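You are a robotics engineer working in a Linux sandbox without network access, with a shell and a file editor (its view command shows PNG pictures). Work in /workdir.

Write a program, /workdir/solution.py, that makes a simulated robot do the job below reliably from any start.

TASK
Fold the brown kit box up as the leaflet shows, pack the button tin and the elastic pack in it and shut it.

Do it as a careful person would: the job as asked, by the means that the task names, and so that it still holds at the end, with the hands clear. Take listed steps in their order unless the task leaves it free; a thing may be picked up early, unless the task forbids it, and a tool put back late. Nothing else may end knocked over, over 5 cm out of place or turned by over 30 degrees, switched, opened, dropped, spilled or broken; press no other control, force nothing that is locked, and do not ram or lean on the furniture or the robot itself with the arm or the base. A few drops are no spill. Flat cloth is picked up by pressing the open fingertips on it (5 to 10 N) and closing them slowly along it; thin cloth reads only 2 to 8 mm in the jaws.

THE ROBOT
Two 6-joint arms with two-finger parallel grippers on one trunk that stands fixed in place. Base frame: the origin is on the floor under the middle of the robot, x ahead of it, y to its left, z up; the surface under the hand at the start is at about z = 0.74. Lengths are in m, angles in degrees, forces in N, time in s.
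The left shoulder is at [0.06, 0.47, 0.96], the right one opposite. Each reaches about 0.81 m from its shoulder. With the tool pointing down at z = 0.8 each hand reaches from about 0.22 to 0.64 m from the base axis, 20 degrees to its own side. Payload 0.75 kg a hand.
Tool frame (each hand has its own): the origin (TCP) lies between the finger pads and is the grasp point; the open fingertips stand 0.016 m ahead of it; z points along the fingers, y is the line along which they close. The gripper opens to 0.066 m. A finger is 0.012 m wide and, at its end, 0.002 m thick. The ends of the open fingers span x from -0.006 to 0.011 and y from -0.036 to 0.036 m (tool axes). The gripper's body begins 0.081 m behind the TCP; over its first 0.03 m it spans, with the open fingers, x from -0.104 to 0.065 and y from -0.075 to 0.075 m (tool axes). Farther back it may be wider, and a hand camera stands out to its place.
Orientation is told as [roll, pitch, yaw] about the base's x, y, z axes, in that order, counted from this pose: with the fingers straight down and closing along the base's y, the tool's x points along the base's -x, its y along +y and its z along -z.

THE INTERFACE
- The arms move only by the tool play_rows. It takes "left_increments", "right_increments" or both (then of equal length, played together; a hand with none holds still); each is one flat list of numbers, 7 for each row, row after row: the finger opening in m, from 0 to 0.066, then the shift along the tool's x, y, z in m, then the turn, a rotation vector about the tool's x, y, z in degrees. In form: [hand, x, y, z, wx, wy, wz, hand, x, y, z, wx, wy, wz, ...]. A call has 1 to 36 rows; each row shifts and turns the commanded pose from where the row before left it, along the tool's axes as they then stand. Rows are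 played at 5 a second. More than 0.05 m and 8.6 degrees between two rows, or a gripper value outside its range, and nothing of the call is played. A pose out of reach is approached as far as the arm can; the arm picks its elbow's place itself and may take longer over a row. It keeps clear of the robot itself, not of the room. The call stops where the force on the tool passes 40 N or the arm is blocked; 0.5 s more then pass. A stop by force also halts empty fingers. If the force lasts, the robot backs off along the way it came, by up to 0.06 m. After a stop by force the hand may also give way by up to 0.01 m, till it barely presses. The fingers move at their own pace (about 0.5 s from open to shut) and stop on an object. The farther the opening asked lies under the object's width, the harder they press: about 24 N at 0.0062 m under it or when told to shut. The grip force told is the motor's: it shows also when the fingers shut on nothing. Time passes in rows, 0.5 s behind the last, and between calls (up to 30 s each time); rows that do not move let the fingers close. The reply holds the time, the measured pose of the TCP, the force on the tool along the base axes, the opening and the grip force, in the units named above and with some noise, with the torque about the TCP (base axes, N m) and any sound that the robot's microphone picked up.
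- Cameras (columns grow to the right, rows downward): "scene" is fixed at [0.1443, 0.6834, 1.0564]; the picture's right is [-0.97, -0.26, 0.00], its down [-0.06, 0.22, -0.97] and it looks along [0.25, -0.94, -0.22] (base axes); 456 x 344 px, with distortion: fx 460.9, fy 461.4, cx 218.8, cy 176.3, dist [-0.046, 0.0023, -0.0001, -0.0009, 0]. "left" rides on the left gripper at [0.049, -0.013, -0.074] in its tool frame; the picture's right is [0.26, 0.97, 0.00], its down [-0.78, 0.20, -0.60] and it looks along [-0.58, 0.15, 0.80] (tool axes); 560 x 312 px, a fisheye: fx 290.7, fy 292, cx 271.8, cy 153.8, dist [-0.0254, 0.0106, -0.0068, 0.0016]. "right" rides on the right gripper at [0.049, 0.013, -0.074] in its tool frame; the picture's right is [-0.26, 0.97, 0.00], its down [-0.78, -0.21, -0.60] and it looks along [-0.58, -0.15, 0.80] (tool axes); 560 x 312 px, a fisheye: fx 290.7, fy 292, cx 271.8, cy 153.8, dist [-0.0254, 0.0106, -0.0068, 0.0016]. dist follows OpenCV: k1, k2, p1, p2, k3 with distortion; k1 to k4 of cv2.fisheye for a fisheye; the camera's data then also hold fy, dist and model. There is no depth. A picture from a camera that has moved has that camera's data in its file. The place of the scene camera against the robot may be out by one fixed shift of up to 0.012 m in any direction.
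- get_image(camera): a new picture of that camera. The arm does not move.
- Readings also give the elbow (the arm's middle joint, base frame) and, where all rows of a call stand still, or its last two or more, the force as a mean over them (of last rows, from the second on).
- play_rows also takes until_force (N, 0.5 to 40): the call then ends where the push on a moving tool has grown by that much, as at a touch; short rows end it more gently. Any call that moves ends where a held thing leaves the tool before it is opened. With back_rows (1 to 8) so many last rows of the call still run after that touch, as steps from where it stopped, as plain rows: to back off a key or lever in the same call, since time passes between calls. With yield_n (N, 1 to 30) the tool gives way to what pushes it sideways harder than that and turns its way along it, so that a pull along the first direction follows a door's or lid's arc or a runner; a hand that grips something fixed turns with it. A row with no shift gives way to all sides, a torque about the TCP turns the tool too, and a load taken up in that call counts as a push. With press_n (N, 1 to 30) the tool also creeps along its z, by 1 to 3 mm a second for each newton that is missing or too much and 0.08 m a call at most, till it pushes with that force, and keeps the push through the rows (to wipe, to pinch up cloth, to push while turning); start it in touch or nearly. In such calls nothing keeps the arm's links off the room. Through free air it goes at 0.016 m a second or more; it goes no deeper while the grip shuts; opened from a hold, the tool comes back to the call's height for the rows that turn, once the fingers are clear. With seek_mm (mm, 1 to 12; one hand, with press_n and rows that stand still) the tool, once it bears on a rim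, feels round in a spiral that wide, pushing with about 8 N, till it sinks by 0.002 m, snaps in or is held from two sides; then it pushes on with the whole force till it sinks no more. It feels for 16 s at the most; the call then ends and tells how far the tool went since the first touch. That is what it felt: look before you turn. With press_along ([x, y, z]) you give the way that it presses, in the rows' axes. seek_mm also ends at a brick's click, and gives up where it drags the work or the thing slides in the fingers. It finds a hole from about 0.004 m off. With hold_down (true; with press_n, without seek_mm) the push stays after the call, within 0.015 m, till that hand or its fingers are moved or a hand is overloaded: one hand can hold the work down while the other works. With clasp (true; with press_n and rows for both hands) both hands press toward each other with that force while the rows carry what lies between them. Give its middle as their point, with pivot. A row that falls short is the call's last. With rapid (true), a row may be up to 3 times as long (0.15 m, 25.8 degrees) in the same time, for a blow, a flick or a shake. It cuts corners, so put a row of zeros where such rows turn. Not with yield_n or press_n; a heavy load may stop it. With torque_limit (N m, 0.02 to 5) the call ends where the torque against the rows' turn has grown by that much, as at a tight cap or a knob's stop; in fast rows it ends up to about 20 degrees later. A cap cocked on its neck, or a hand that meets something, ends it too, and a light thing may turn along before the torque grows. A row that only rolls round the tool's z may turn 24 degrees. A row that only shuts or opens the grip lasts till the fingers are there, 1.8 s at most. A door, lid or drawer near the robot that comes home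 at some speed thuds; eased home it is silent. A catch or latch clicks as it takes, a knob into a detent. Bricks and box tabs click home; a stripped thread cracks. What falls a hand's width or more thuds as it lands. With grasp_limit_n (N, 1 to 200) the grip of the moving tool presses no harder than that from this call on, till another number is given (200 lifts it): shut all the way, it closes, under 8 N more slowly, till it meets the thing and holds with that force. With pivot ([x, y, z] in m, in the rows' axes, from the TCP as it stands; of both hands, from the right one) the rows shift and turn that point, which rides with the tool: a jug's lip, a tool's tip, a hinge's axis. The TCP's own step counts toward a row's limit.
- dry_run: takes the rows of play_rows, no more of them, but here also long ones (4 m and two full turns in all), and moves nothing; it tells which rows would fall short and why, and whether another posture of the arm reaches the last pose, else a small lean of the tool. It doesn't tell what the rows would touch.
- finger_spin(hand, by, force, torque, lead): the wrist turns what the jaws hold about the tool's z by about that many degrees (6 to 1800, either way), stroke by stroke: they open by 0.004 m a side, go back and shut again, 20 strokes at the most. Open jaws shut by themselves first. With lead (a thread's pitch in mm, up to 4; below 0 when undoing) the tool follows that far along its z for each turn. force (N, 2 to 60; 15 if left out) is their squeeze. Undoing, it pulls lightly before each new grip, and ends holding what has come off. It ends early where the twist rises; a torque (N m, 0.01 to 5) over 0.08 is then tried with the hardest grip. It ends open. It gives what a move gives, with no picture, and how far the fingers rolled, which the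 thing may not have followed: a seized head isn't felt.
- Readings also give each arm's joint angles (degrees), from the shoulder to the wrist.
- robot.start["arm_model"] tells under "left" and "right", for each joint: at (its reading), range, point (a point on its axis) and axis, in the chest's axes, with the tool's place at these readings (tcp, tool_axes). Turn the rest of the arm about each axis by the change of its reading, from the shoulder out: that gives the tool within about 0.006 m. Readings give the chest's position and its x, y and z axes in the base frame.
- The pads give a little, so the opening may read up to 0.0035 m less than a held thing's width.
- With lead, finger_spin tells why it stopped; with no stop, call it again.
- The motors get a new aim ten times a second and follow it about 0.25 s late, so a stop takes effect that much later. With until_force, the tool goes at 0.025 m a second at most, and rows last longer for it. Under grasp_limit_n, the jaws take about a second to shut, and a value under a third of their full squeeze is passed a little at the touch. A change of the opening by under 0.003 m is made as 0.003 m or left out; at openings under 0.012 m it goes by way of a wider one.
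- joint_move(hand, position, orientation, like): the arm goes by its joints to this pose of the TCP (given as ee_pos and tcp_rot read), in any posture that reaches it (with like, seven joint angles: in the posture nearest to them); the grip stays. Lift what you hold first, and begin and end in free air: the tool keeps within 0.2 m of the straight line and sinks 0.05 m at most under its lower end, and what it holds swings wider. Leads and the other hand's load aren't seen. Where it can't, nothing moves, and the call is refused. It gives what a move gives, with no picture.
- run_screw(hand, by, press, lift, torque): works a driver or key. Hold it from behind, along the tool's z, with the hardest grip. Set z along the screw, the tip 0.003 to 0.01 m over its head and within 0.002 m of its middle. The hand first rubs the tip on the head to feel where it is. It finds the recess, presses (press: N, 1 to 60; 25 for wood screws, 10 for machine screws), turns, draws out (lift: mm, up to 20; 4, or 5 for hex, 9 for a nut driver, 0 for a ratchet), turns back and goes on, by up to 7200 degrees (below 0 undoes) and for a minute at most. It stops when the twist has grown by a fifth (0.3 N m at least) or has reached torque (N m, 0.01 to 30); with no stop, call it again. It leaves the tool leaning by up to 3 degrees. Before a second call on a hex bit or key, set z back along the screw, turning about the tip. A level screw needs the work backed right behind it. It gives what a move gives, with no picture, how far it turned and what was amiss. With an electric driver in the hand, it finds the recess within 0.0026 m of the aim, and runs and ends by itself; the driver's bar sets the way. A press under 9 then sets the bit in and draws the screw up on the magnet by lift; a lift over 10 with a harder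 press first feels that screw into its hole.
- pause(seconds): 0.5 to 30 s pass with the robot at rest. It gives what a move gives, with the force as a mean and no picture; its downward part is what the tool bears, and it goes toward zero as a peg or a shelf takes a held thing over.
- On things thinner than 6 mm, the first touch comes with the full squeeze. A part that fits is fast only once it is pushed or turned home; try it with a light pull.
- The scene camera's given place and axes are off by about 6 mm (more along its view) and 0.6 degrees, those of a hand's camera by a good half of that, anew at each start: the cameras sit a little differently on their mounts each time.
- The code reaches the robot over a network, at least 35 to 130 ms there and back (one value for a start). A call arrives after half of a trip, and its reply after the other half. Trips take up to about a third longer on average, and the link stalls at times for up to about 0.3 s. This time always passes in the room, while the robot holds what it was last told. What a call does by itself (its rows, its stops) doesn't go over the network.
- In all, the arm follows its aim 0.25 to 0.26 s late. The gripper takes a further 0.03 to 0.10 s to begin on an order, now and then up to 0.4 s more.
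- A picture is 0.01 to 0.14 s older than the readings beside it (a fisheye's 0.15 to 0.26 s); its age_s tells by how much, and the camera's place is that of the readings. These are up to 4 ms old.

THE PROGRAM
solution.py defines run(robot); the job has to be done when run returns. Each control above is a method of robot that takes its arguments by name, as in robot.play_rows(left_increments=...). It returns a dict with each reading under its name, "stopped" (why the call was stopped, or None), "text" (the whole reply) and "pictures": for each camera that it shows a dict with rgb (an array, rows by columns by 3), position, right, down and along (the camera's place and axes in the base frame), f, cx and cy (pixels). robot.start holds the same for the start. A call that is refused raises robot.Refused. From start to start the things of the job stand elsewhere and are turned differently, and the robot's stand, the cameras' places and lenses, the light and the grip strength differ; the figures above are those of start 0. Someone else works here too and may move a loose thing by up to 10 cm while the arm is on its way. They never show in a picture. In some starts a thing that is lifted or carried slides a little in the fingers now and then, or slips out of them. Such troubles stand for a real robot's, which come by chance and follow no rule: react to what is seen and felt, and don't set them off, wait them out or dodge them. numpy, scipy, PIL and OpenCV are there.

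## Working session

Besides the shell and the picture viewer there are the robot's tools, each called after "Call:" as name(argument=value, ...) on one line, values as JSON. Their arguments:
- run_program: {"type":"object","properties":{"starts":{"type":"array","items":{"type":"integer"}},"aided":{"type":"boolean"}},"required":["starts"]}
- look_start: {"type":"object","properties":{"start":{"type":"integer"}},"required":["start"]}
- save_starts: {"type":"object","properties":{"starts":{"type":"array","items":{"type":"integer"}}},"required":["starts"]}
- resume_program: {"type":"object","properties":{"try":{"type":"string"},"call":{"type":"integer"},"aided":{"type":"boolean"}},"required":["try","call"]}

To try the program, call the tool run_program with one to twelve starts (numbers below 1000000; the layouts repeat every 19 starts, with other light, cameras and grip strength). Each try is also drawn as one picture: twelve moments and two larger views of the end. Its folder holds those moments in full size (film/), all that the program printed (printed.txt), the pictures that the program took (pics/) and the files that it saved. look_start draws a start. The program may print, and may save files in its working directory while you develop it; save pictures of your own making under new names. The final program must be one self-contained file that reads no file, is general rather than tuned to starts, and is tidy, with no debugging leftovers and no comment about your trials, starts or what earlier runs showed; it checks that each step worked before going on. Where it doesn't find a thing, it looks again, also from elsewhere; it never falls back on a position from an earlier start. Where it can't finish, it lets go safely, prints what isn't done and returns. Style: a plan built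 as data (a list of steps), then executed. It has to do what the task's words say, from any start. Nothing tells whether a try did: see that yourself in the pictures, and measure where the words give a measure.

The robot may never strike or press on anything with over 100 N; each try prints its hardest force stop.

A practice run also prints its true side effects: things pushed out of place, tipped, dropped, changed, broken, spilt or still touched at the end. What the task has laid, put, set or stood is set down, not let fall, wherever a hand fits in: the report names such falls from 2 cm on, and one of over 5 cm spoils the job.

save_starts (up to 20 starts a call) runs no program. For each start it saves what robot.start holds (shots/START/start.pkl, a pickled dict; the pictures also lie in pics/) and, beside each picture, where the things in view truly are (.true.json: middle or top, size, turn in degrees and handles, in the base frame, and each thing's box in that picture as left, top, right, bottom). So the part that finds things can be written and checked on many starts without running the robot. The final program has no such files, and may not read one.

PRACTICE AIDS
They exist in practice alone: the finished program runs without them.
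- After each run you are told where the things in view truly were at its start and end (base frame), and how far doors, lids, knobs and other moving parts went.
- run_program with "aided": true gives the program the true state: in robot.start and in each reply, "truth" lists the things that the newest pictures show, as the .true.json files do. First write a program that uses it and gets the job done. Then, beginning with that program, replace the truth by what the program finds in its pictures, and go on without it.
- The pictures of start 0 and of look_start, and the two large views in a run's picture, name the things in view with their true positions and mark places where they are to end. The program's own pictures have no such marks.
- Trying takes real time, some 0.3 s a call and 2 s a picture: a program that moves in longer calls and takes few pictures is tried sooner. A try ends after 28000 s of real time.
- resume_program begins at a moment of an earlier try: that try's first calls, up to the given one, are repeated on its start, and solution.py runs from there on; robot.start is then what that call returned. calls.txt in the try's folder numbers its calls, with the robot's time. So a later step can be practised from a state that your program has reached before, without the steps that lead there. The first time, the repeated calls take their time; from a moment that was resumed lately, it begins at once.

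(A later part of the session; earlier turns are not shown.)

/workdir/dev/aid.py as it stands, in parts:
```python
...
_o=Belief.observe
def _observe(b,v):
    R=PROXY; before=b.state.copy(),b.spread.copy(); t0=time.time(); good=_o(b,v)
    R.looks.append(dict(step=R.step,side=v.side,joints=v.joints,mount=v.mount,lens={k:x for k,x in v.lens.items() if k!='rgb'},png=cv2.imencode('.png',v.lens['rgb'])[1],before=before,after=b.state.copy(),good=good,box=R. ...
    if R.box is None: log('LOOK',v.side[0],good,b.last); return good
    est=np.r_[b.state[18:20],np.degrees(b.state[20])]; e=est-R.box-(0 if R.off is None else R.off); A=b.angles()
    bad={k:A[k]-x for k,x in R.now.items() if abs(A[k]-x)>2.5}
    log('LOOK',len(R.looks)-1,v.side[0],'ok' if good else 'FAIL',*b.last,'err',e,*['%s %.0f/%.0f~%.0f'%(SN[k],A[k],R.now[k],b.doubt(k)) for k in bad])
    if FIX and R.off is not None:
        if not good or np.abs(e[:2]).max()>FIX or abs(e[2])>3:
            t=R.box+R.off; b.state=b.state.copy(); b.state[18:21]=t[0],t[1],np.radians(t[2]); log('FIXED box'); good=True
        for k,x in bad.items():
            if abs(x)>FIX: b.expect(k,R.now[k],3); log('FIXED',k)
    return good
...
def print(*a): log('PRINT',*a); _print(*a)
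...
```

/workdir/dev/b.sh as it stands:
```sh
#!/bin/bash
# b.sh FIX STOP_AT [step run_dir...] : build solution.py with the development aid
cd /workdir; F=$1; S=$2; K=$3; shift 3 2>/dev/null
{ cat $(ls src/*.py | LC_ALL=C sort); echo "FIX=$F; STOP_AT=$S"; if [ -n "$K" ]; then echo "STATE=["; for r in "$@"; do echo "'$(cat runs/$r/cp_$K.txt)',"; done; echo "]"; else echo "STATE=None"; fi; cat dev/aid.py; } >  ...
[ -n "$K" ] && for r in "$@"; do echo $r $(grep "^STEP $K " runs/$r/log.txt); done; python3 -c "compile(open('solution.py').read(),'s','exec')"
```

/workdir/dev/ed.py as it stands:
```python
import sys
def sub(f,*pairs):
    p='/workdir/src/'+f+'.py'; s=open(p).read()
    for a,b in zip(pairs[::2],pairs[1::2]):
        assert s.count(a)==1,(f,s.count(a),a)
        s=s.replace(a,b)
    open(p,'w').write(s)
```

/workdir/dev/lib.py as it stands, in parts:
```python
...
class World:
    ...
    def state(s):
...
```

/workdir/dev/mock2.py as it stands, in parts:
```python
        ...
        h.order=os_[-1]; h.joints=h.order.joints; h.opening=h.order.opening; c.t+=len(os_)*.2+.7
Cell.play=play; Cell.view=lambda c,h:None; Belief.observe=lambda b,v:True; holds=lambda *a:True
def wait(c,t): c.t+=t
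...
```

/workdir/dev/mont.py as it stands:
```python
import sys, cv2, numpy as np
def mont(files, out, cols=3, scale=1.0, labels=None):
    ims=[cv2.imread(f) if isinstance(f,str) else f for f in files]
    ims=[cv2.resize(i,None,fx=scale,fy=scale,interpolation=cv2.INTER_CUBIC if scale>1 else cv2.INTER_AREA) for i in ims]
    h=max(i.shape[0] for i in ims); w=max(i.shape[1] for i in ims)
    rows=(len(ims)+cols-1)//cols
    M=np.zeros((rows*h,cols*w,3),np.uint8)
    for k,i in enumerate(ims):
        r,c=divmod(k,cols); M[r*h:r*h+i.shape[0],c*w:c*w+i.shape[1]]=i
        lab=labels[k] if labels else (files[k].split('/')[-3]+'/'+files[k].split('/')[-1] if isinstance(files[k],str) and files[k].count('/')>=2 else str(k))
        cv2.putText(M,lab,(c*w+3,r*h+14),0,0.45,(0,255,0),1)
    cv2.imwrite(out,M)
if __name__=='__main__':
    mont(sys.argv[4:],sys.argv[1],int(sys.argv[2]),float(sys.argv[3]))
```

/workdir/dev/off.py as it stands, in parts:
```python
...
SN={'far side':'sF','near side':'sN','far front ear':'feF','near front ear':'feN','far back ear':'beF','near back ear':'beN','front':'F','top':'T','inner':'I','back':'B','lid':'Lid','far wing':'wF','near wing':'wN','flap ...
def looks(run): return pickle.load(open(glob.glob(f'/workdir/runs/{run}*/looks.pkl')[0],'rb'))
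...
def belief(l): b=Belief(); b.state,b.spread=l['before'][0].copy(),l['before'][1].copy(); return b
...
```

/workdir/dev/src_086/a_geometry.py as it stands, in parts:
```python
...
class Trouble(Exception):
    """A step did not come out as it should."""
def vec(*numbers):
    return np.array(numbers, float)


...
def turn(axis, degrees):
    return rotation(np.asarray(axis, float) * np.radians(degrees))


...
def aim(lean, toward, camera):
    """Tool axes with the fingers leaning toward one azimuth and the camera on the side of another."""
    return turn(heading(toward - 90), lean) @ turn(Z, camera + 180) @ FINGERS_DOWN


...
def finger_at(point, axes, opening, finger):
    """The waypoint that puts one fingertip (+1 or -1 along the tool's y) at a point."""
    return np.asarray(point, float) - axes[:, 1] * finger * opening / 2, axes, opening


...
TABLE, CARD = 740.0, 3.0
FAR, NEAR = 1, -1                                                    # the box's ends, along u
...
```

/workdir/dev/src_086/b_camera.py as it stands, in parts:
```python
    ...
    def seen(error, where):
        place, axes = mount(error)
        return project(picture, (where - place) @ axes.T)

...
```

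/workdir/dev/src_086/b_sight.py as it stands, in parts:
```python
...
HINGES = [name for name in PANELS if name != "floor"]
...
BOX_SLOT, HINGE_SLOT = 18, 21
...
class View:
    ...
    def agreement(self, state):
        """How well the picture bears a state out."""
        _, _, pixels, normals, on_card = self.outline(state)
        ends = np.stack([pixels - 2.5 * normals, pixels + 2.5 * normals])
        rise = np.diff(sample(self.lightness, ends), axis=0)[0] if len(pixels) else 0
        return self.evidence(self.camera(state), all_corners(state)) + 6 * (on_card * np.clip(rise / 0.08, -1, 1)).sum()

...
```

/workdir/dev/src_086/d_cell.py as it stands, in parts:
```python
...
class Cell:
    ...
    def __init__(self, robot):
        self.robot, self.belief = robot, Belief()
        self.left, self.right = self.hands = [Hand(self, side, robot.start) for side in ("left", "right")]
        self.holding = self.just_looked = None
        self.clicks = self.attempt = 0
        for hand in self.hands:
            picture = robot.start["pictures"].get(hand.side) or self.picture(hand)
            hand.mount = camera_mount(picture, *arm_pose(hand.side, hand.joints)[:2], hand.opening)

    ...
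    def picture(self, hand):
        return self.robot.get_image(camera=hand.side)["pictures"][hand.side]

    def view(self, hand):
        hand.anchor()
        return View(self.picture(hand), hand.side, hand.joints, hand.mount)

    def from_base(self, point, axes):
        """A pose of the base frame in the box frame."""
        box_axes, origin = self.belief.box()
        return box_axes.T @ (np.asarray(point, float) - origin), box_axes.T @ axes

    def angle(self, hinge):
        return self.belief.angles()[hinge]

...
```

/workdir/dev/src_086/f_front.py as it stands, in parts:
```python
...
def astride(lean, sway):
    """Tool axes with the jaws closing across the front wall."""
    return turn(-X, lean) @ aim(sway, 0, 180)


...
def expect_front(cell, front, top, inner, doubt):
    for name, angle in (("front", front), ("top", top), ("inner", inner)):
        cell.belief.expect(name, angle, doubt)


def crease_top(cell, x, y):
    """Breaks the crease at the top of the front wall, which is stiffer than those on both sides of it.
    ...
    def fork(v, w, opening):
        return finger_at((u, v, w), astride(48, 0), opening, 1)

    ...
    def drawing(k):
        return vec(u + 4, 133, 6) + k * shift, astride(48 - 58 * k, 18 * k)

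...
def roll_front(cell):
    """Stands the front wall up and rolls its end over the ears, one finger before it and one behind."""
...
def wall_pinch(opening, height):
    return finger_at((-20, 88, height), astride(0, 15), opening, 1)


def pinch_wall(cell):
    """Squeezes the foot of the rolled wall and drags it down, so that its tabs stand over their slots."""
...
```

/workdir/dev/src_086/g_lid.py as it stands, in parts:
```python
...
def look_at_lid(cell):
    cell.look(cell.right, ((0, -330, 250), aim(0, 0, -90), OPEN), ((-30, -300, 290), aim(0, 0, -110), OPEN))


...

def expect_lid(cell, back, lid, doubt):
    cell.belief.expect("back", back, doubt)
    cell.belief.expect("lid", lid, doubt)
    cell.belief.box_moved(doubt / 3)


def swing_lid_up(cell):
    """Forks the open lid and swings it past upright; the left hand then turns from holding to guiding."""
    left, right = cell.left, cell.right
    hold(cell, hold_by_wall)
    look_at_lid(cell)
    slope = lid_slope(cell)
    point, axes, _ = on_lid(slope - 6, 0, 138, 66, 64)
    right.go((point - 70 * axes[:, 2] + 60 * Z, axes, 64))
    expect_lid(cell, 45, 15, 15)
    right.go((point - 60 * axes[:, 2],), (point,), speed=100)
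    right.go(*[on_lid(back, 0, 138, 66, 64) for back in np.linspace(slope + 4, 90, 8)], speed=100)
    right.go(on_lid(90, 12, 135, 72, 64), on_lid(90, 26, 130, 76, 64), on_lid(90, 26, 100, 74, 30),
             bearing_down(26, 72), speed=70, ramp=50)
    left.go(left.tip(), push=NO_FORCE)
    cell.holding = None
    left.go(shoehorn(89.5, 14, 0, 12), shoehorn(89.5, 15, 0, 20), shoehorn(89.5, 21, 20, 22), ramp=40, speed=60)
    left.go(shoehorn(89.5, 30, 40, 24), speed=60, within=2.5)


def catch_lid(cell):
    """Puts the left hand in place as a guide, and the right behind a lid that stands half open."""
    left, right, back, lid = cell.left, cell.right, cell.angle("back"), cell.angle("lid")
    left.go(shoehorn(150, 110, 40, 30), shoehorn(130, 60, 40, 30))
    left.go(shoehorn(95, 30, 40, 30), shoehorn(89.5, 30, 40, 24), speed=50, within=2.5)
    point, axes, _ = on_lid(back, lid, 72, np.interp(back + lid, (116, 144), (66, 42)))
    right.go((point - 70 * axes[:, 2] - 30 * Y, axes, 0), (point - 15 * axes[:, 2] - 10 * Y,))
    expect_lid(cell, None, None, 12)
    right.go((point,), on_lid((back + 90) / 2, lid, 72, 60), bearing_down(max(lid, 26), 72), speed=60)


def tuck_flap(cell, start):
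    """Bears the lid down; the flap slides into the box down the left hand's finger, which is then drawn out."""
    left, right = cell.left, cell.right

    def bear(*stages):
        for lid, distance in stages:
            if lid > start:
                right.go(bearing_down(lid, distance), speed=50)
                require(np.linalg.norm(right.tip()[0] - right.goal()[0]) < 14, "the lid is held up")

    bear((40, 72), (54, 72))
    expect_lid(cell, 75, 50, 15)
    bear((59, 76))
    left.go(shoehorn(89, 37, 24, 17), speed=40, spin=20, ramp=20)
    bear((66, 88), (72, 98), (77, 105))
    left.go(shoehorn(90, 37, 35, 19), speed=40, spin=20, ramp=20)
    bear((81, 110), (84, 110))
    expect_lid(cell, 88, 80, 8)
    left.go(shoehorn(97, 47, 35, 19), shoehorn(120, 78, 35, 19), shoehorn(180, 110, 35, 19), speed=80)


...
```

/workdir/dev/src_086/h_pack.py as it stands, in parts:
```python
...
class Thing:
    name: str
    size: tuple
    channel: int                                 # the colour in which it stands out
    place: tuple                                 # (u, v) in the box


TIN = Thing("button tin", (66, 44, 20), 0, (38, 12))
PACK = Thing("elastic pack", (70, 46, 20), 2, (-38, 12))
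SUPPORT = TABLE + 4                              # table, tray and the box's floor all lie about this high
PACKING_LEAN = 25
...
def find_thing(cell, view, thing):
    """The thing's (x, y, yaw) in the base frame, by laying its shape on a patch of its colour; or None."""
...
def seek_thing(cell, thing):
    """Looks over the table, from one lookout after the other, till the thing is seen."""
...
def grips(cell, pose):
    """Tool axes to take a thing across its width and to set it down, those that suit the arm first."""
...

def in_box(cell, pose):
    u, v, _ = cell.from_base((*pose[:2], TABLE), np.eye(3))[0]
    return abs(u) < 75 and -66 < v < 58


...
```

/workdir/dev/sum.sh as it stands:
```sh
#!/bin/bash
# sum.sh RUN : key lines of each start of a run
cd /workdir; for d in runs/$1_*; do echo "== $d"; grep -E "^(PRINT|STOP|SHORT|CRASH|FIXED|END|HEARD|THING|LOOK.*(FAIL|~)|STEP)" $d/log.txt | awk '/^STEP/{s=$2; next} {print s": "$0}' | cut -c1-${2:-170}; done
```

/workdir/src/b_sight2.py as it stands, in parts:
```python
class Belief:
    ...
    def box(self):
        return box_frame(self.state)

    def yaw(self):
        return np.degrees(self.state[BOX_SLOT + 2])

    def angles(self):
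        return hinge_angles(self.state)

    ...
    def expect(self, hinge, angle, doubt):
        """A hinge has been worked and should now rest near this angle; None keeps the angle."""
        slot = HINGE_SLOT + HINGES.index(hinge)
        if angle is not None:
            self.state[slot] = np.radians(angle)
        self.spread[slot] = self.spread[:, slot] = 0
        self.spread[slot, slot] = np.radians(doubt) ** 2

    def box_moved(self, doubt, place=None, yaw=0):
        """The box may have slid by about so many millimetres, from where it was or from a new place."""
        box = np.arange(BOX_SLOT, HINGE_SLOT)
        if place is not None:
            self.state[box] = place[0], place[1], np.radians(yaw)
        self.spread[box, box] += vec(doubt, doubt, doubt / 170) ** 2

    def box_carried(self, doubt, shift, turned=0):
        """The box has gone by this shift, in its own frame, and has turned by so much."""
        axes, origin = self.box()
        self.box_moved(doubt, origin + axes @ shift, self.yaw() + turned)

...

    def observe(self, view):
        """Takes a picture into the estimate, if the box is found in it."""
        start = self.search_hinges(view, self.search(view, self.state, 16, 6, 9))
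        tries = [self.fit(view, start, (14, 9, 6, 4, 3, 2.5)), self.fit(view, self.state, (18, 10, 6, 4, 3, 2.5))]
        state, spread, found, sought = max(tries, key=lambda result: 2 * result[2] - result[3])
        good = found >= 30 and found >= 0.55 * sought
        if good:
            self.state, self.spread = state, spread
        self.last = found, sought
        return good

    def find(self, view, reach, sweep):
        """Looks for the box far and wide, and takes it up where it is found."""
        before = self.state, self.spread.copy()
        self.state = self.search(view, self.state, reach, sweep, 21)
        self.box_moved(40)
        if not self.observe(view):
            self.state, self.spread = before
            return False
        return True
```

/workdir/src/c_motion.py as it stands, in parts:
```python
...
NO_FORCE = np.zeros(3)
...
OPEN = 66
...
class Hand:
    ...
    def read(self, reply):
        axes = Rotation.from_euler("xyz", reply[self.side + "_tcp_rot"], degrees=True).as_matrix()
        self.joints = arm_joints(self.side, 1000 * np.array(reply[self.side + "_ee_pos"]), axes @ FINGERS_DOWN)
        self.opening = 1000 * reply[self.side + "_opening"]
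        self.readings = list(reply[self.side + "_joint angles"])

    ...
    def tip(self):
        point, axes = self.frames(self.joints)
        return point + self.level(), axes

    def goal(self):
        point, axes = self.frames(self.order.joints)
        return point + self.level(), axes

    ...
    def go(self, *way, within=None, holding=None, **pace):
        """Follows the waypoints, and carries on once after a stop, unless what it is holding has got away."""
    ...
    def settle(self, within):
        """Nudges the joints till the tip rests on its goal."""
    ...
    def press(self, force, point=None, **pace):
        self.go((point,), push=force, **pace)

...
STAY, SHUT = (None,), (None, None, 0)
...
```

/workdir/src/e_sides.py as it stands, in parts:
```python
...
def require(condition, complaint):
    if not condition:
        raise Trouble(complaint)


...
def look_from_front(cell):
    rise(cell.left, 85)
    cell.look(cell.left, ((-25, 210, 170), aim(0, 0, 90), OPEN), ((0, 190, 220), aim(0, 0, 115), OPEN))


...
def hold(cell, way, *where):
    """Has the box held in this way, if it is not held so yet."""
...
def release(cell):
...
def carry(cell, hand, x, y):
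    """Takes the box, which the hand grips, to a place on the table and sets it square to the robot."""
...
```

```bash
cd /workdir; python3 - <<'E'
import sys; sys.path.insert(0,'dev')
from ed import sub
sub('e_sides','''    hand.go(*way[:6], spin=30, holding="the ear")
    hand.go(*way[6:], spin=30)
''','''    hand.go(*way, spin=30)
''')
sub('f_front','''WALL_MIDDLE = 83.2                               # v of the finished front wall's middle
''','''WALL_MIDDLE = 83.2                               # v of the finished front wall's middle
FRONT_PLACE = vec(350, -140, TABLE)              # where both hands reach the front wall
''','def crease_top(cell, x, y):','def crease_top(cell):','while it draws the box to (x, y).','while it draws the box toward itself.',
'''    left.go(finger_at((u, 215, 70), astride(45, 0), 30, 1))
''','''    gape = 44 if cell.angle("top") + cell.angle("inner") < 10 else 64
    left.go(finger_at((u, 215, 70), astride(45, 0), 30, 1))
''','''    right.go((grip + (5, 0, 45),), speed=60)
    left.go(fork(205, 12, 44), fork(165, 11, 44), speed=80)
    right.go((grip + 20 * Z,), speed=60)
''','''    right.go((grip + (5, 0, 45),), speed=60, holding="the side")
    left.go(fork(205 + (gape - 44) / 2, 12, gape), fork(165, 11, gape), speed=80)
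    right.go((grip + 20 * Z,), speed=60)
    expect_front(cell, 3, 20, 3, 10)
''','''    cell.belief.box_moved(4, cell.belief.box()[1] + cell.belief.box()[0] @ (-4, -9, 0), cell.belief.yaw())
''','''    cell.belief.box_carried(4, (-4, -9, 0))
''','cell.from_base((x, y, TABLE), np.eye(3))[0]','cell.from_base(FRONT_PLACE, np.eye(3))[0]',
'''    left.go(*map(drawing, (0.15, 0.3, 0.45, 0.6, 0.8, 1)), speed=40, spin=25)
    cell.belief.box_moved(8, (x, y), cell.belief.yaw())
    hold(cell, hold_by_right, -20, -20)
''','''    try:
        left.go(*map(drawing, (0.15, 0.3, 0.45, 0.6, 0.8, 1)), speed=40, spin=25)
    finally:
        cell.belief.box_carried(8, left.goal()[0] - drawing(0)[0])
    require(left.opening > 1, "the front wall's end has slipped from the fingers")
    hold(cell, hold_by_right, -20, -20)


def front_creased(cell):
    look_from_front(cell)
    return cell.angle("front") > 12 and cell.angle("top") > 25
''','''    left = cell.left
    point, axes = left.tip()
    left.go((point, axes), push=NO_FORCE)
''','''    left = cell.left
    if cell.attempt:
        if front_creased(cell):
            return
        crease_top(cell)
    point, axes = left.tip()
    left.go((point, axes), push=NO_FORCE)
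''','''    look_from_front(cell)
    require(cell.angle("front") > 12 and cell.angle("top") > 25, "the front wall is not creased")
''','''    require(front_creased(cell), "the front wall is not creased")
''','''    hold(cell, hold_by_right, -20, -20)
    expect_front(cell, 70, 70, 60, 20)
''','''    hold(cell, hold_by_right, -20, -20)
    if cell.attempt:
        look_from_front(cell)
    expect_front(cell, 60, 60, 50, 22)
''','''    left.go((foot + 75 * Z,), speed=60)
    expect_front(cell, 90, 76, 102, 3)
''','''    left.go((foot + 75 * Z,), speed=60)
''','''    left = cell.left
    hold(cell, hold_by_right, -20, -20)
    for u in''','''    left = cell.left
    if cell.attempt and cell.clicks < 2:
        roll_front(cell)
    hold(cell, hold_by_right, -20, -20)
    for u in''','''    if cell.clicks < 2:
        left.go(wall_pinch(34, 85), wall_pinch(34, 20))
        pinch_wall(cell)
    require(cell.clicks''','''    require(cell.clicks''')
sub('i_plan','crease_top, (350, -140)),','crease_top),','raise_front, (), 1),','raise_front),','latch_front),','latch_front, (), 4),')
sub('b_sight2','''        state = state.copy()
        for k, hinge in enumerate(HINGES):
            doubt, slot, best = self.doubt(hinge), HINGE_SLOT + k, (-np.inf, None)
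            if doubt > 4:
                for share in np.linspace(-4, 4, 25):
                    state[slot] = self.state[slot] + np.radians(doubt * share)
                    best = max(best, (view.agreement(state) - 5 * share ** 2, state[slot]))
                state[slot] = best[1]
        return state
''','''        doubts = np.array([self.doubt(hinge) for hinge in HINGES])

        def at(shares):
            return np.r_[state[:HINGE_SLOT], self.state[HINGE_SLOT:] + np.radians(doubts * shares)]

        def merit(shares):
            return view.agreement(at(shares)) - 5 * shares @ shares

        best, wide = np.zeros(len(HINGES)), doubts > 10
        if wide.sum() > 1:
            best = max(np.random.default_rng(0).normal(0, 1.3, (120 * wide.sum(), len(HINGES))) * wide, key=merit)
        for alone in np.eye(len(HINGES))[doubts > 4]:
            best = max((best * (1 - alone) + share * alone for share in np.linspace(-4, 4, 25)), key=merit)
        return at(best)
''','The doubtful hinges, one after the other, at the angles that agree best with the picture.','The doubtful hinges at the angles that agree best with the picture: first together, then one by one.')
E
cat dev/t_looks.py
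```

```text
import sys; sys.path.insert(0,'/workdir/dev')
from off import *
for r in sys.argv[1:]:
    for i,l in enumerate(looks(r)):
        if 'thing' in l or l['step']<1: continue
        v=view(l); b=belief(l); t0=time.time(); pr=b.angles(); dd={k:b.doubt(k) for k in pr}; g=b.observe(v); A=b.angles()
        e=np.r_[b.state[18:20],np.degrees(b.state[20])]-l['box']-l['off']
        print(r[4:],i,'s%d'%l['step'],int(g),*b.last,e,*['%s %.0f>%.0f/%.0f~%.0f'%(SN[k],pr[k],A[k],x,b.doubt(k)) for k,x in l['now'].items() if abs(A[k]-x)>3 or dd[k]>9],'%.1fs'%(time.time()-t0))
```

```bash
cd /workdir; cat > dev/t_wide.py <<'E'
import sys; sys.path.insert(0,'/workdir/dev')
from off import *
for r in sys.argv[1:]:
    for i,l in enumerate(looks(r)):
        if 'thing' in l: continue
        s=l['step']
        if s in(12,13,14) and l['side']=='left': P=[dict(front=(60,22),top=(60,22),inner=(50,22))]
        elif s==22 and l['side']=='right': P=[dict(back=(45,15),lid=(15,15)),dict(back=(75,15),lid=(50,15))]
        else: continue
        v=view(l)
        for p in P:
            b=belief(l); t0=time.time()
            for k,x in p.items(): b.expect(k,*x)
            b.box_moved(4); g=b.observe(v); A=b.angles()
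            e=np.r_[b.state[18:20],np.degrees(b.state[20])]-l['box']-l['off']
            print(r[4:],i,'s%d'%s,int(g),*b.last,e.round(),*['%s %.0f>%.0f/%.0f'%(SN[k],p[k][0],A[k],l['ang'].get(k,-99)) for k in p],'%.1fs'%(time.time()-t0))
E
python3 dev/t_wide.py 082_start0 082_start14 082_start15 085_start0 077_start2 077_start5 2>&1 | head -60
```

```text
start0 18 s12 1 207 233 [-2. -1. -1.] F 60>25/23 T 60>74/51 I 50>62/1 2.5s
start0 19 s14 1 278 303 [-3. -4. -1.] F 60>82/89 T 60>46/90 I 50>47/89 2.4s
start0 33 s22 1 263 306 [-0. -2. -0.] B 45>13/14 Lid 15>-1/-1 1.6s
start0 33 s22 1 262 306 [-0. -2. -0.] B 75>13/14 Lid 50>-0/-1 1.6s
start0 34 s22 1 139 196 [-3. -1.  0.] B 45>42/42 Lid 15>19/19 1.6s
start0 34 s22 1 138 196 [-3. -1.  0.] B 75>42/42 Lid 50>19/19 1.8s
start0 35 s22 0 21 289 [-60. 117.  31.] B 45>45/42 Lid 15>15/19 1.7s
start0 35 s22 0 31 250 [-60. 117.  31.] B 75>75/42 Lid 50>50/19 1.7s
start0 36 s22 1 126 160 [-5. -4. -0.] B 45>44/42 Lid 15>16/19 1.8s
start0 36 s22 1 126 160 [-5. -4. -0.] B 75>44/42 Lid 50>17/19 1.8s
start0 37 s22 0 46 200 [-34. 130.  15.] B 45>45/42 Lid 15>15/19 1.8s
start0 37 s22 1 76 127 [-41. 166.   1.] B 75>80/42 Lid 50>47/19 1.7s
start14 18 s12 1 167 196 [ 1.  1. -1.] F 60>27/23 T 60>78/51 I 50>67/1 2.5s
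start14 19 s14 1 233 255 [ 0. -2. -1.] F 60>75/89 T 60>52/91 I 50>46/88 2.6s
start14 31 s22 1 276 284 [ 3.  1. -0.] B 45>14/14 Lid 15>-1/-1 1.8s
start14 31 s22 1 277 284 [ 3.  1. -0.] B 75>14/14 Lid 50>-1/-1 1.8s
start14 33 s22 1 96 139 [ 2.  0. -1.] B 45>57/50 Lid 15>36/44 1.7s
start14 33 s22 1 95 138 [ 2.  0. -1.] B 75>56/50 Lid 50>37/44 1.6s
start14 34 s22 1 104 141 [ 17. -14. -11.] B 45>73/50 Lid 15>21/44 1.6s
start14 34 s22 1 92 126 [ 8. -5. -4.] B 75>62/50 Lid 50>32/44 1.8s
start14 35 s22 1 81 103 [ 4. -0. -1.] B 45>57/50 Lid 15>37/44 1.7s
start14 35 s22 1 79 103 [ 4.  0. -1.] B 75>57/50 Lid 50>37/44 1.7s
start14 36 s22 0 75 163 [ 53.  16. -33.] B 45>45/50 Lid 15>15/44 1.6s
start14 36 s22 0 83 177 [ 53.  16. -33.] B 75>75/50 Lid 50>50/44 1.7s
start14 37 s22 1 121 154 [ 3. -2. -1.] B 45>58/50 Lid 15>35/44 1.8s
start14 37 s22 1 120 154 [ 3. -2. -1.] B 75>57/50 Lid 50>36/44 1.9s
start14 38 s22 1 127 164 [ 16. -13. -10.] B 45>71/50 Lid 15>22/44 1.7s
start14 38 s22 1 122 145 [ 9. -4. -5.] B 75>63/50 Lid 50>31/44 1.8s
start14 39 s22 1 82 98 [ 4. -5. -2.] B 45>60/50 Lid 15>33/44 1.8s
start14 39 s22 1 83 99 [ 4. -5. -2.] B 75>60/50 Lid 50>34/44 1.8s
start14 40 s22 0 72 162 [ 53.  14. -33.] B 45>45/50 Lid 15>15/44 1.8s
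start14 40 s22 0 77 159 [ 53.  14. -33.] B 75>75/50 Lid 50>50/44 1.8s
start15 20 s12 1 224 330 [-3.  0.  0.] F 60>32/22 T 60>23/50 I 50>14/1 2.6s
start15 21 s14 1 257 289 [-3. -2.  0.] F 60>79/89 T 60>48/91 I 50>47/88 2.7s
start15 33 s22 1 294 303 [-2. -2.  0.] B 45>14/14 Lid 15>-1/-1 1.8s
start15 33 s22 1 279 359 [-2.  4. -0.] B 75>76/14 Lid 50>99/-1 1.9s
start15 34 s22 1 178 201 [-6. -3.  1.] B 45>43/43 Lid 15>18/19 1.7s
start15 34 s22 1 179 201 [-6. -3.  1.] B 75>43/43 Lid 50>18/19 1.7s
start15 35 s22 0 77 391 [-54. 125.  30.] B 45>45/43 Lid 15>15/19 1.7s
start15 35 s22 0 46 160 [-54. 125.  30.] B 75>75/43 Lid 50>50/19 1.5s
start15 36 s22 1 146 163 [-8. -7. -0.] B 45>47/43 Lid 15>15/19 1.7s
start15 36 s22 1 145 162 [-8. -7. -0.] B 75>46/43 Lid 50>15/19 1.8s
start15 37 s22 0 33 187 [-93.  73.  38.] B 45>45/43 Lid 15>15/19 1.8s
start15 37 s22 0 59 135 [-93.  73.  38.] B 75>75/43 Lid 50>50/19 1.8s
start0 13 s22 1 263 308 [-1. -2.  0.] B 45>14/14 Lid 15>-0/-1 1.7s
start0 13 s22 1 261 308 [-1. -2.  0.] B 75>13/14 Lid 50>-0/-1 1.8s
start0 14 s22 1 170 172 [ 1.  3. -0.] B 45>43/46 Lid 15>47/44 1.7s
start0 14 s22 1 170 171 [ 1.  3. -1.] B 75>42/46 Lid 50>47/44 1.6s
start2 19 s12 1 224 257 [-3. -1. -0.] F 60>24/23 T 60>30/27 I 50>20/26 2.3s
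```

```bash
cd /workdir; sed -i "s/elif s==22 and l\['side'\]=='right': P=.*/elif s==22 and l['side']=='left': P=[dict(back=(75,15),lid=(50,15)),dict(back=(88,8),lid=(80,8))]/; s/if s in(12,13,14) and/if s in() and/" dev/t_wide.py; python3 dev/t_wide.py 082_start14 082_start17 082_start9 085_start0 086_start100 2>&1 | head -30
```

```text
start14 32 s22 1 205 232 [ 1. -1. -1.] B 75>87/86 Lid 50>70/71 1.5s
start14 32 s22 1 204 232 [ 1. -1. -1.] B 88>87/86 Lid 80>71/71 0.4s
start17 32 s22 1 258 286 [-3. -4.  1.] B 75>86/85 Lid 50>72/73 1.7s
start17 32 s22 1 256 286 [-3. -4.  1.] B 88>86/85 Lid 80>72/73 0.4s
start9 32 s22 1 128 220 [-3. -2. -1.] B 75>75/90 Lid 50>50/93 1.5s
start9 32 s22 1 245 297 [-4. -2. -0.] B 88>92/90 Lid 80>84/93 0.4s
start0 15 s22 0 137 257 [-3. -7. -3.] B 75>75/87 Lid 50>50/91 1.4s
start0 15 s22 1 262 315 [-3. -2.  0.] B 88>89/87 Lid 80>87/91 0.4s
start100 32 s22 1 143 257 [-3. -1.  1.] B 75>75/90 Lid 50>50/92 1.4s
start100 32 s22 1 286 326 [-3. -0.  1.] B 88>92/90 Lid 80>84/92 0.3s
```

```bash
cd /workdir; sed -i "s/elif s==22 and l\['side'\]=='left': P=.*/elif s==22 and l['good']: P=[dict(back=(55,20),lid=(42,20))]/" dev/t_wide.py; python3 dev/t_wide.py 082_start14 082_start15 082_start0 082_start17 082_start9 085_start0 086_start100 086_start101 2>&1 | head -40; grep -h -m1 "^LOOK" runs/08[26]_*/log.txt runs/077_*/log.txt | awk '{print $4,$5,$6}' | tr '\n' ';'
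```

```text
start14 31 s22 1 277 284 [ 3.  1. -0.] B 55>14/14 Lid 42>-0/-1 1.7s
start14 32 s22 1 204 231 [ 1. -1. -1.] B 55>87/86 Lid 42>70/71 1.7s
start15 33 s22 1 293 303 [-2. -2.  0.] B 55>13/14 Lid 42>-0/-1 1.8s
start0 33 s22 1 263 306 [-0. -2. -0.] B 55>13/14 Lid 42>-0/-1 1.9s
start17 31 s22 1 281 286 [ 0. -4.  1.] B 55>15/14 Lid 42>-2/-1 1.8s
start17 32 s22 1 256 287 [-3. -4.  1.] B 55>86/85 Lid 42>72/73 1.6s
start9 31 s22 1 244 264 [-2. -4. -0.] B 55>14/14 Lid 42>-1/-1 1.9s
start9 32 s22 1 146 265 [-4. -2. -1.] B 55>57/90 Lid 42>42/93 1.8s
start0 13 s22 1 263 308 [-1. -2.  0.] B 55>13/14 Lid 42>0/-1 1.8s
start0 14 s22 1 170 171 [ 1.  3. -1.] B 55>42/46 Lid 42>48/44 1.9s
start0 15 s22 1 263 317 [-3. -2.  0.] B 55>89/87 Lid 42>87/91 2.0s
start100 31 s22 1 271 276 [1. 1. 1.] B 55>14/14 Lid 42>-1/-1 1.8s
start100 32 s22 0 154 296 [-5. -5. -1.] B 55>55/90 Lid 42>42/92 1.7s
start101 33 s22 1 278 311 [ 1.  1. -1.] B 55>13/14 Lid 42>-0/-1 1.8s
start101 34 s22 1 218 277 [ 1. -1. -1.] B 55>87/87 Lid 42>90/91 2.1s
ok 166 175;ok 160 161;ok 152 152;ok 170 187;ok 190 191;ok 150 152;ok 166 176;ok 144 173;ok 203 203;ok 165 169;ok 148 151;ok 189 200;ok 166 175;ok 229 249;ok 197 198;ok 189 191;ok 150 156;ok 155 174;ok 202 205;ok 159 164;
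```

```bash
cd /workdir; python3 - <<'E'
import sys; sys.path.insert(0,'dev')
from ed import sub
sub('g_lid','''def expect_lid(cell, back, lid, doubt):
    cell.belief.expect("back", back, doubt)
    cell.belief.expect("lid", lid, doubt)
    cell.belief.box_moved(doubt / 3)


''','','''    expect_lid(cell, 45, 15, 15)
''','','''    expect_lid(cell, None, None, 12)
''','','''    bear((40, 72), (54, 72))
    expect_lid(cell, 75, 50, 15)
    bear((59, 76))
''','''    bear((40, 72), (54, 72), (59, 76))
''','''    expect_lid(cell, 88, 80, 8)
''','','''    if cell.attempt:
        look_at_lid(cell)
    start''','''    if cell.attempt:
        cell.belief.expect("back", 55, 20)
        cell.belief.expect("lid", 42, 20)
        cell.belief.box_moved(8)
        look_from_front(cell)
        look_at_lid(cell)
    start''')
sub('b_sight2','def observe(self, view):','def observe(self, view, least=0.55):','if the box is found in it.','if at least this share of the outline is found in it.','found >= 0.55 * sought','found >= least * sought','if not self.observe(view):','if not self.observe(view, 0.7):')
sub('d_cell','self.clicks = self.attempt = 0\n','self.clicks = self.attempt = 0\n        self.free_end = FAR\n')
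s=open('src/h_pack.py').read()
s=s[:s.index('def in_box')]+'''def corners_in_box(cell, thing, pose):
    middle, axes = cell.from_base((*pose[:2], TABLE), turn(Z, pose[2]))
    return middle + np.array([(x, y, 0) for x in (-0.5, 0.5) for y in (-0.5, 0.5)]) * thing.size @ axes.T


def in_box(cell, thing, pose):
    """Whether the thing lies on the box's floor, clear of where the wings and the flap will go."""
    u, v, _ = corners_in_box(cell, thing, pose).T
    return np.abs(u).max() < 92 and -90 < v.min() and v.max() < 75


def change(before, after):
    """How far a thing lies from where it was, and by how much it has turned."""
    return np.hypot(after[0] - before[0], after[1] - before[1]), (after[2] - before[2] + 90) % 180 - 90


def hover_over(cell, thing, pose):
    """Brings the open hand over the thing and looks again, till it lies where it was last seen."""
    left = cell.left
    for _ in range(5):
        take, put = grips(cell, pose)
        point = cell.from_base((*pose[:2], TABLE), np.eye(3))[0]
        left.go((point + 10 * Z - 85 * take[:, 2] + 20 * take[:, 0], take, OPEN), spin=60)
        before, pose = pose, find_thing(cell, cell.view(left), thing) or seek_thing(cell, thing)
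        shift, twist = change(before, pose)
        if shift < 12 and abs(twist) < 12 and left.goal()[0][2] < 150:
            point, take = cell.from_base((*pose[:2], TABLE + 6), np.eye(3))[0], turn(Z, twist) @ take
            left.go((point - 35 * take[:, 2], take), within=3)
            before, pose = pose, find_thing(cell, cell.view(left), thing)
            if pose and np.abs(change(before, pose)).max() < 9:
                return point, put
            left.go((point - 85 * take[:, 2],))
            pose = pose or seek_thing(cell, thing)
    raise Trouble(f"the {thing.name} does not stay where it is seen")


def bring_box_near(cell, x, y):
    hold(cell, hold_by_wall)
    cell.left.press(NO_FORCE)
    carry(cell, cell.left, x, y)
    release(cell)
    look_at_lid(cell)


def pack(cell, thing):
    """Takes a thing across its width, sets it down on the box's floor and sees that it lies there."""
    left, place = cell.left, vec(38 * cell.free_end, 12, 0)
    release(cell)
    if cell.attempt:
        cell.belief.box_moved(4)
        look_at_lid(cell)
    pose = seek_thing(cell, thing)
    if not in_box(cell, thing, pose):
        point, put = hover_over(cell, thing, pose)
        left.go((point,), STAY, (None, None, thing.size[1] + 20 - 8 * (cell.attempt % 2)), speed=60)
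        left.go(SHUT, STAY, STAY, STAY)
        require(abs(left.opening - thing.size[1] + 2) < 10, f"the {thing.name} is not between the fingers")
        lift = 70 if point[1] < 130 else 40
        for waypoint in ((point + lift * Z,), ((place[0], 165, 70), put), (place + 70 * Z,), (place + 20 * Z,)):
            left.go(waypoint, speed=110, spin=50, holding=f"the {thing.name}")
        left.settle(4)
        left.press(-3 * Z, place + 3 * Z, speed=30)
        left.go((None, None, 60, NO_FORCE), STAY, STAY, (place + 75 * Z,))
        left.go((place + (0, 45, 110), aim(PACKING_LEAN, -90, 90), OPEN), spin=60)
        pose = find_thing(cell, cell.view(left), thing)
    require(pose and in_box(cell, thing, pose), f"the {thing.name} does not lie in the box")
    cell.free_end = NEAR if corners_in_box(cell, thing, pose)[:, 0].mean() > 0 else FAR
'''
s=s.replace('''    place: tuple                                 # (u, v) in the box
''','').replace(', 0, (38, 12))',', 0)').replace(', 2, (-38, 12))',', 2)')
s=s.replace('''        left.go((point,), STAY, (None, None, thing.size[1] + 20 - 8 * (cell.attempt % 2)), speed=60)
        left.go(SHUT, STAY, STAY, STAY)
''','''        left.go((None, None, OPEN - 9 * (cell.attempt % 2)), (point,), STAY, SHUT, STAY, STAY, STAY, speed=60)
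''')
open('src/h_pack.py','w').write(s)
E
sed -i 's/^def _observe(b,v):/def _observe(b,v,*a):/; s/good=_o(b,v)/good=_o(b,v,*a)/' dev/aid.py
sed -i 's/Belief.observe=lambda b,v:True/Belief.observe=lambda b,v,*a:True/' dev/mock2.py; python3 dev/mock2.py 0 11 2>&1 | tail -8
```

```text
0 t 718 tilt_side r q4 16; crease_top l low 18; latch_front l D 592; look_from_front l D 594; fold_flap r low 16
11 t 721 tilt_side r q4 16; crease_top l low 18; latch_front l D 592; look_from_front l D 594; fold_flap r low 16; hover_over l D 596; pack l D 589
```

```bash
cd /workdir; dev/b.sh 0 99; cat > dev/pr.sh <<'E'
#!/bin/bash
# pr.sh RUN : only troubles of each start
cd /workdir; dev/sum.sh $1 ${2:-130} | grep -vE "THING|HEARD|LOOK.* ok|is folded|END t" 
E
chmod +x dev/pr.sh
```

```text
(no output)
```

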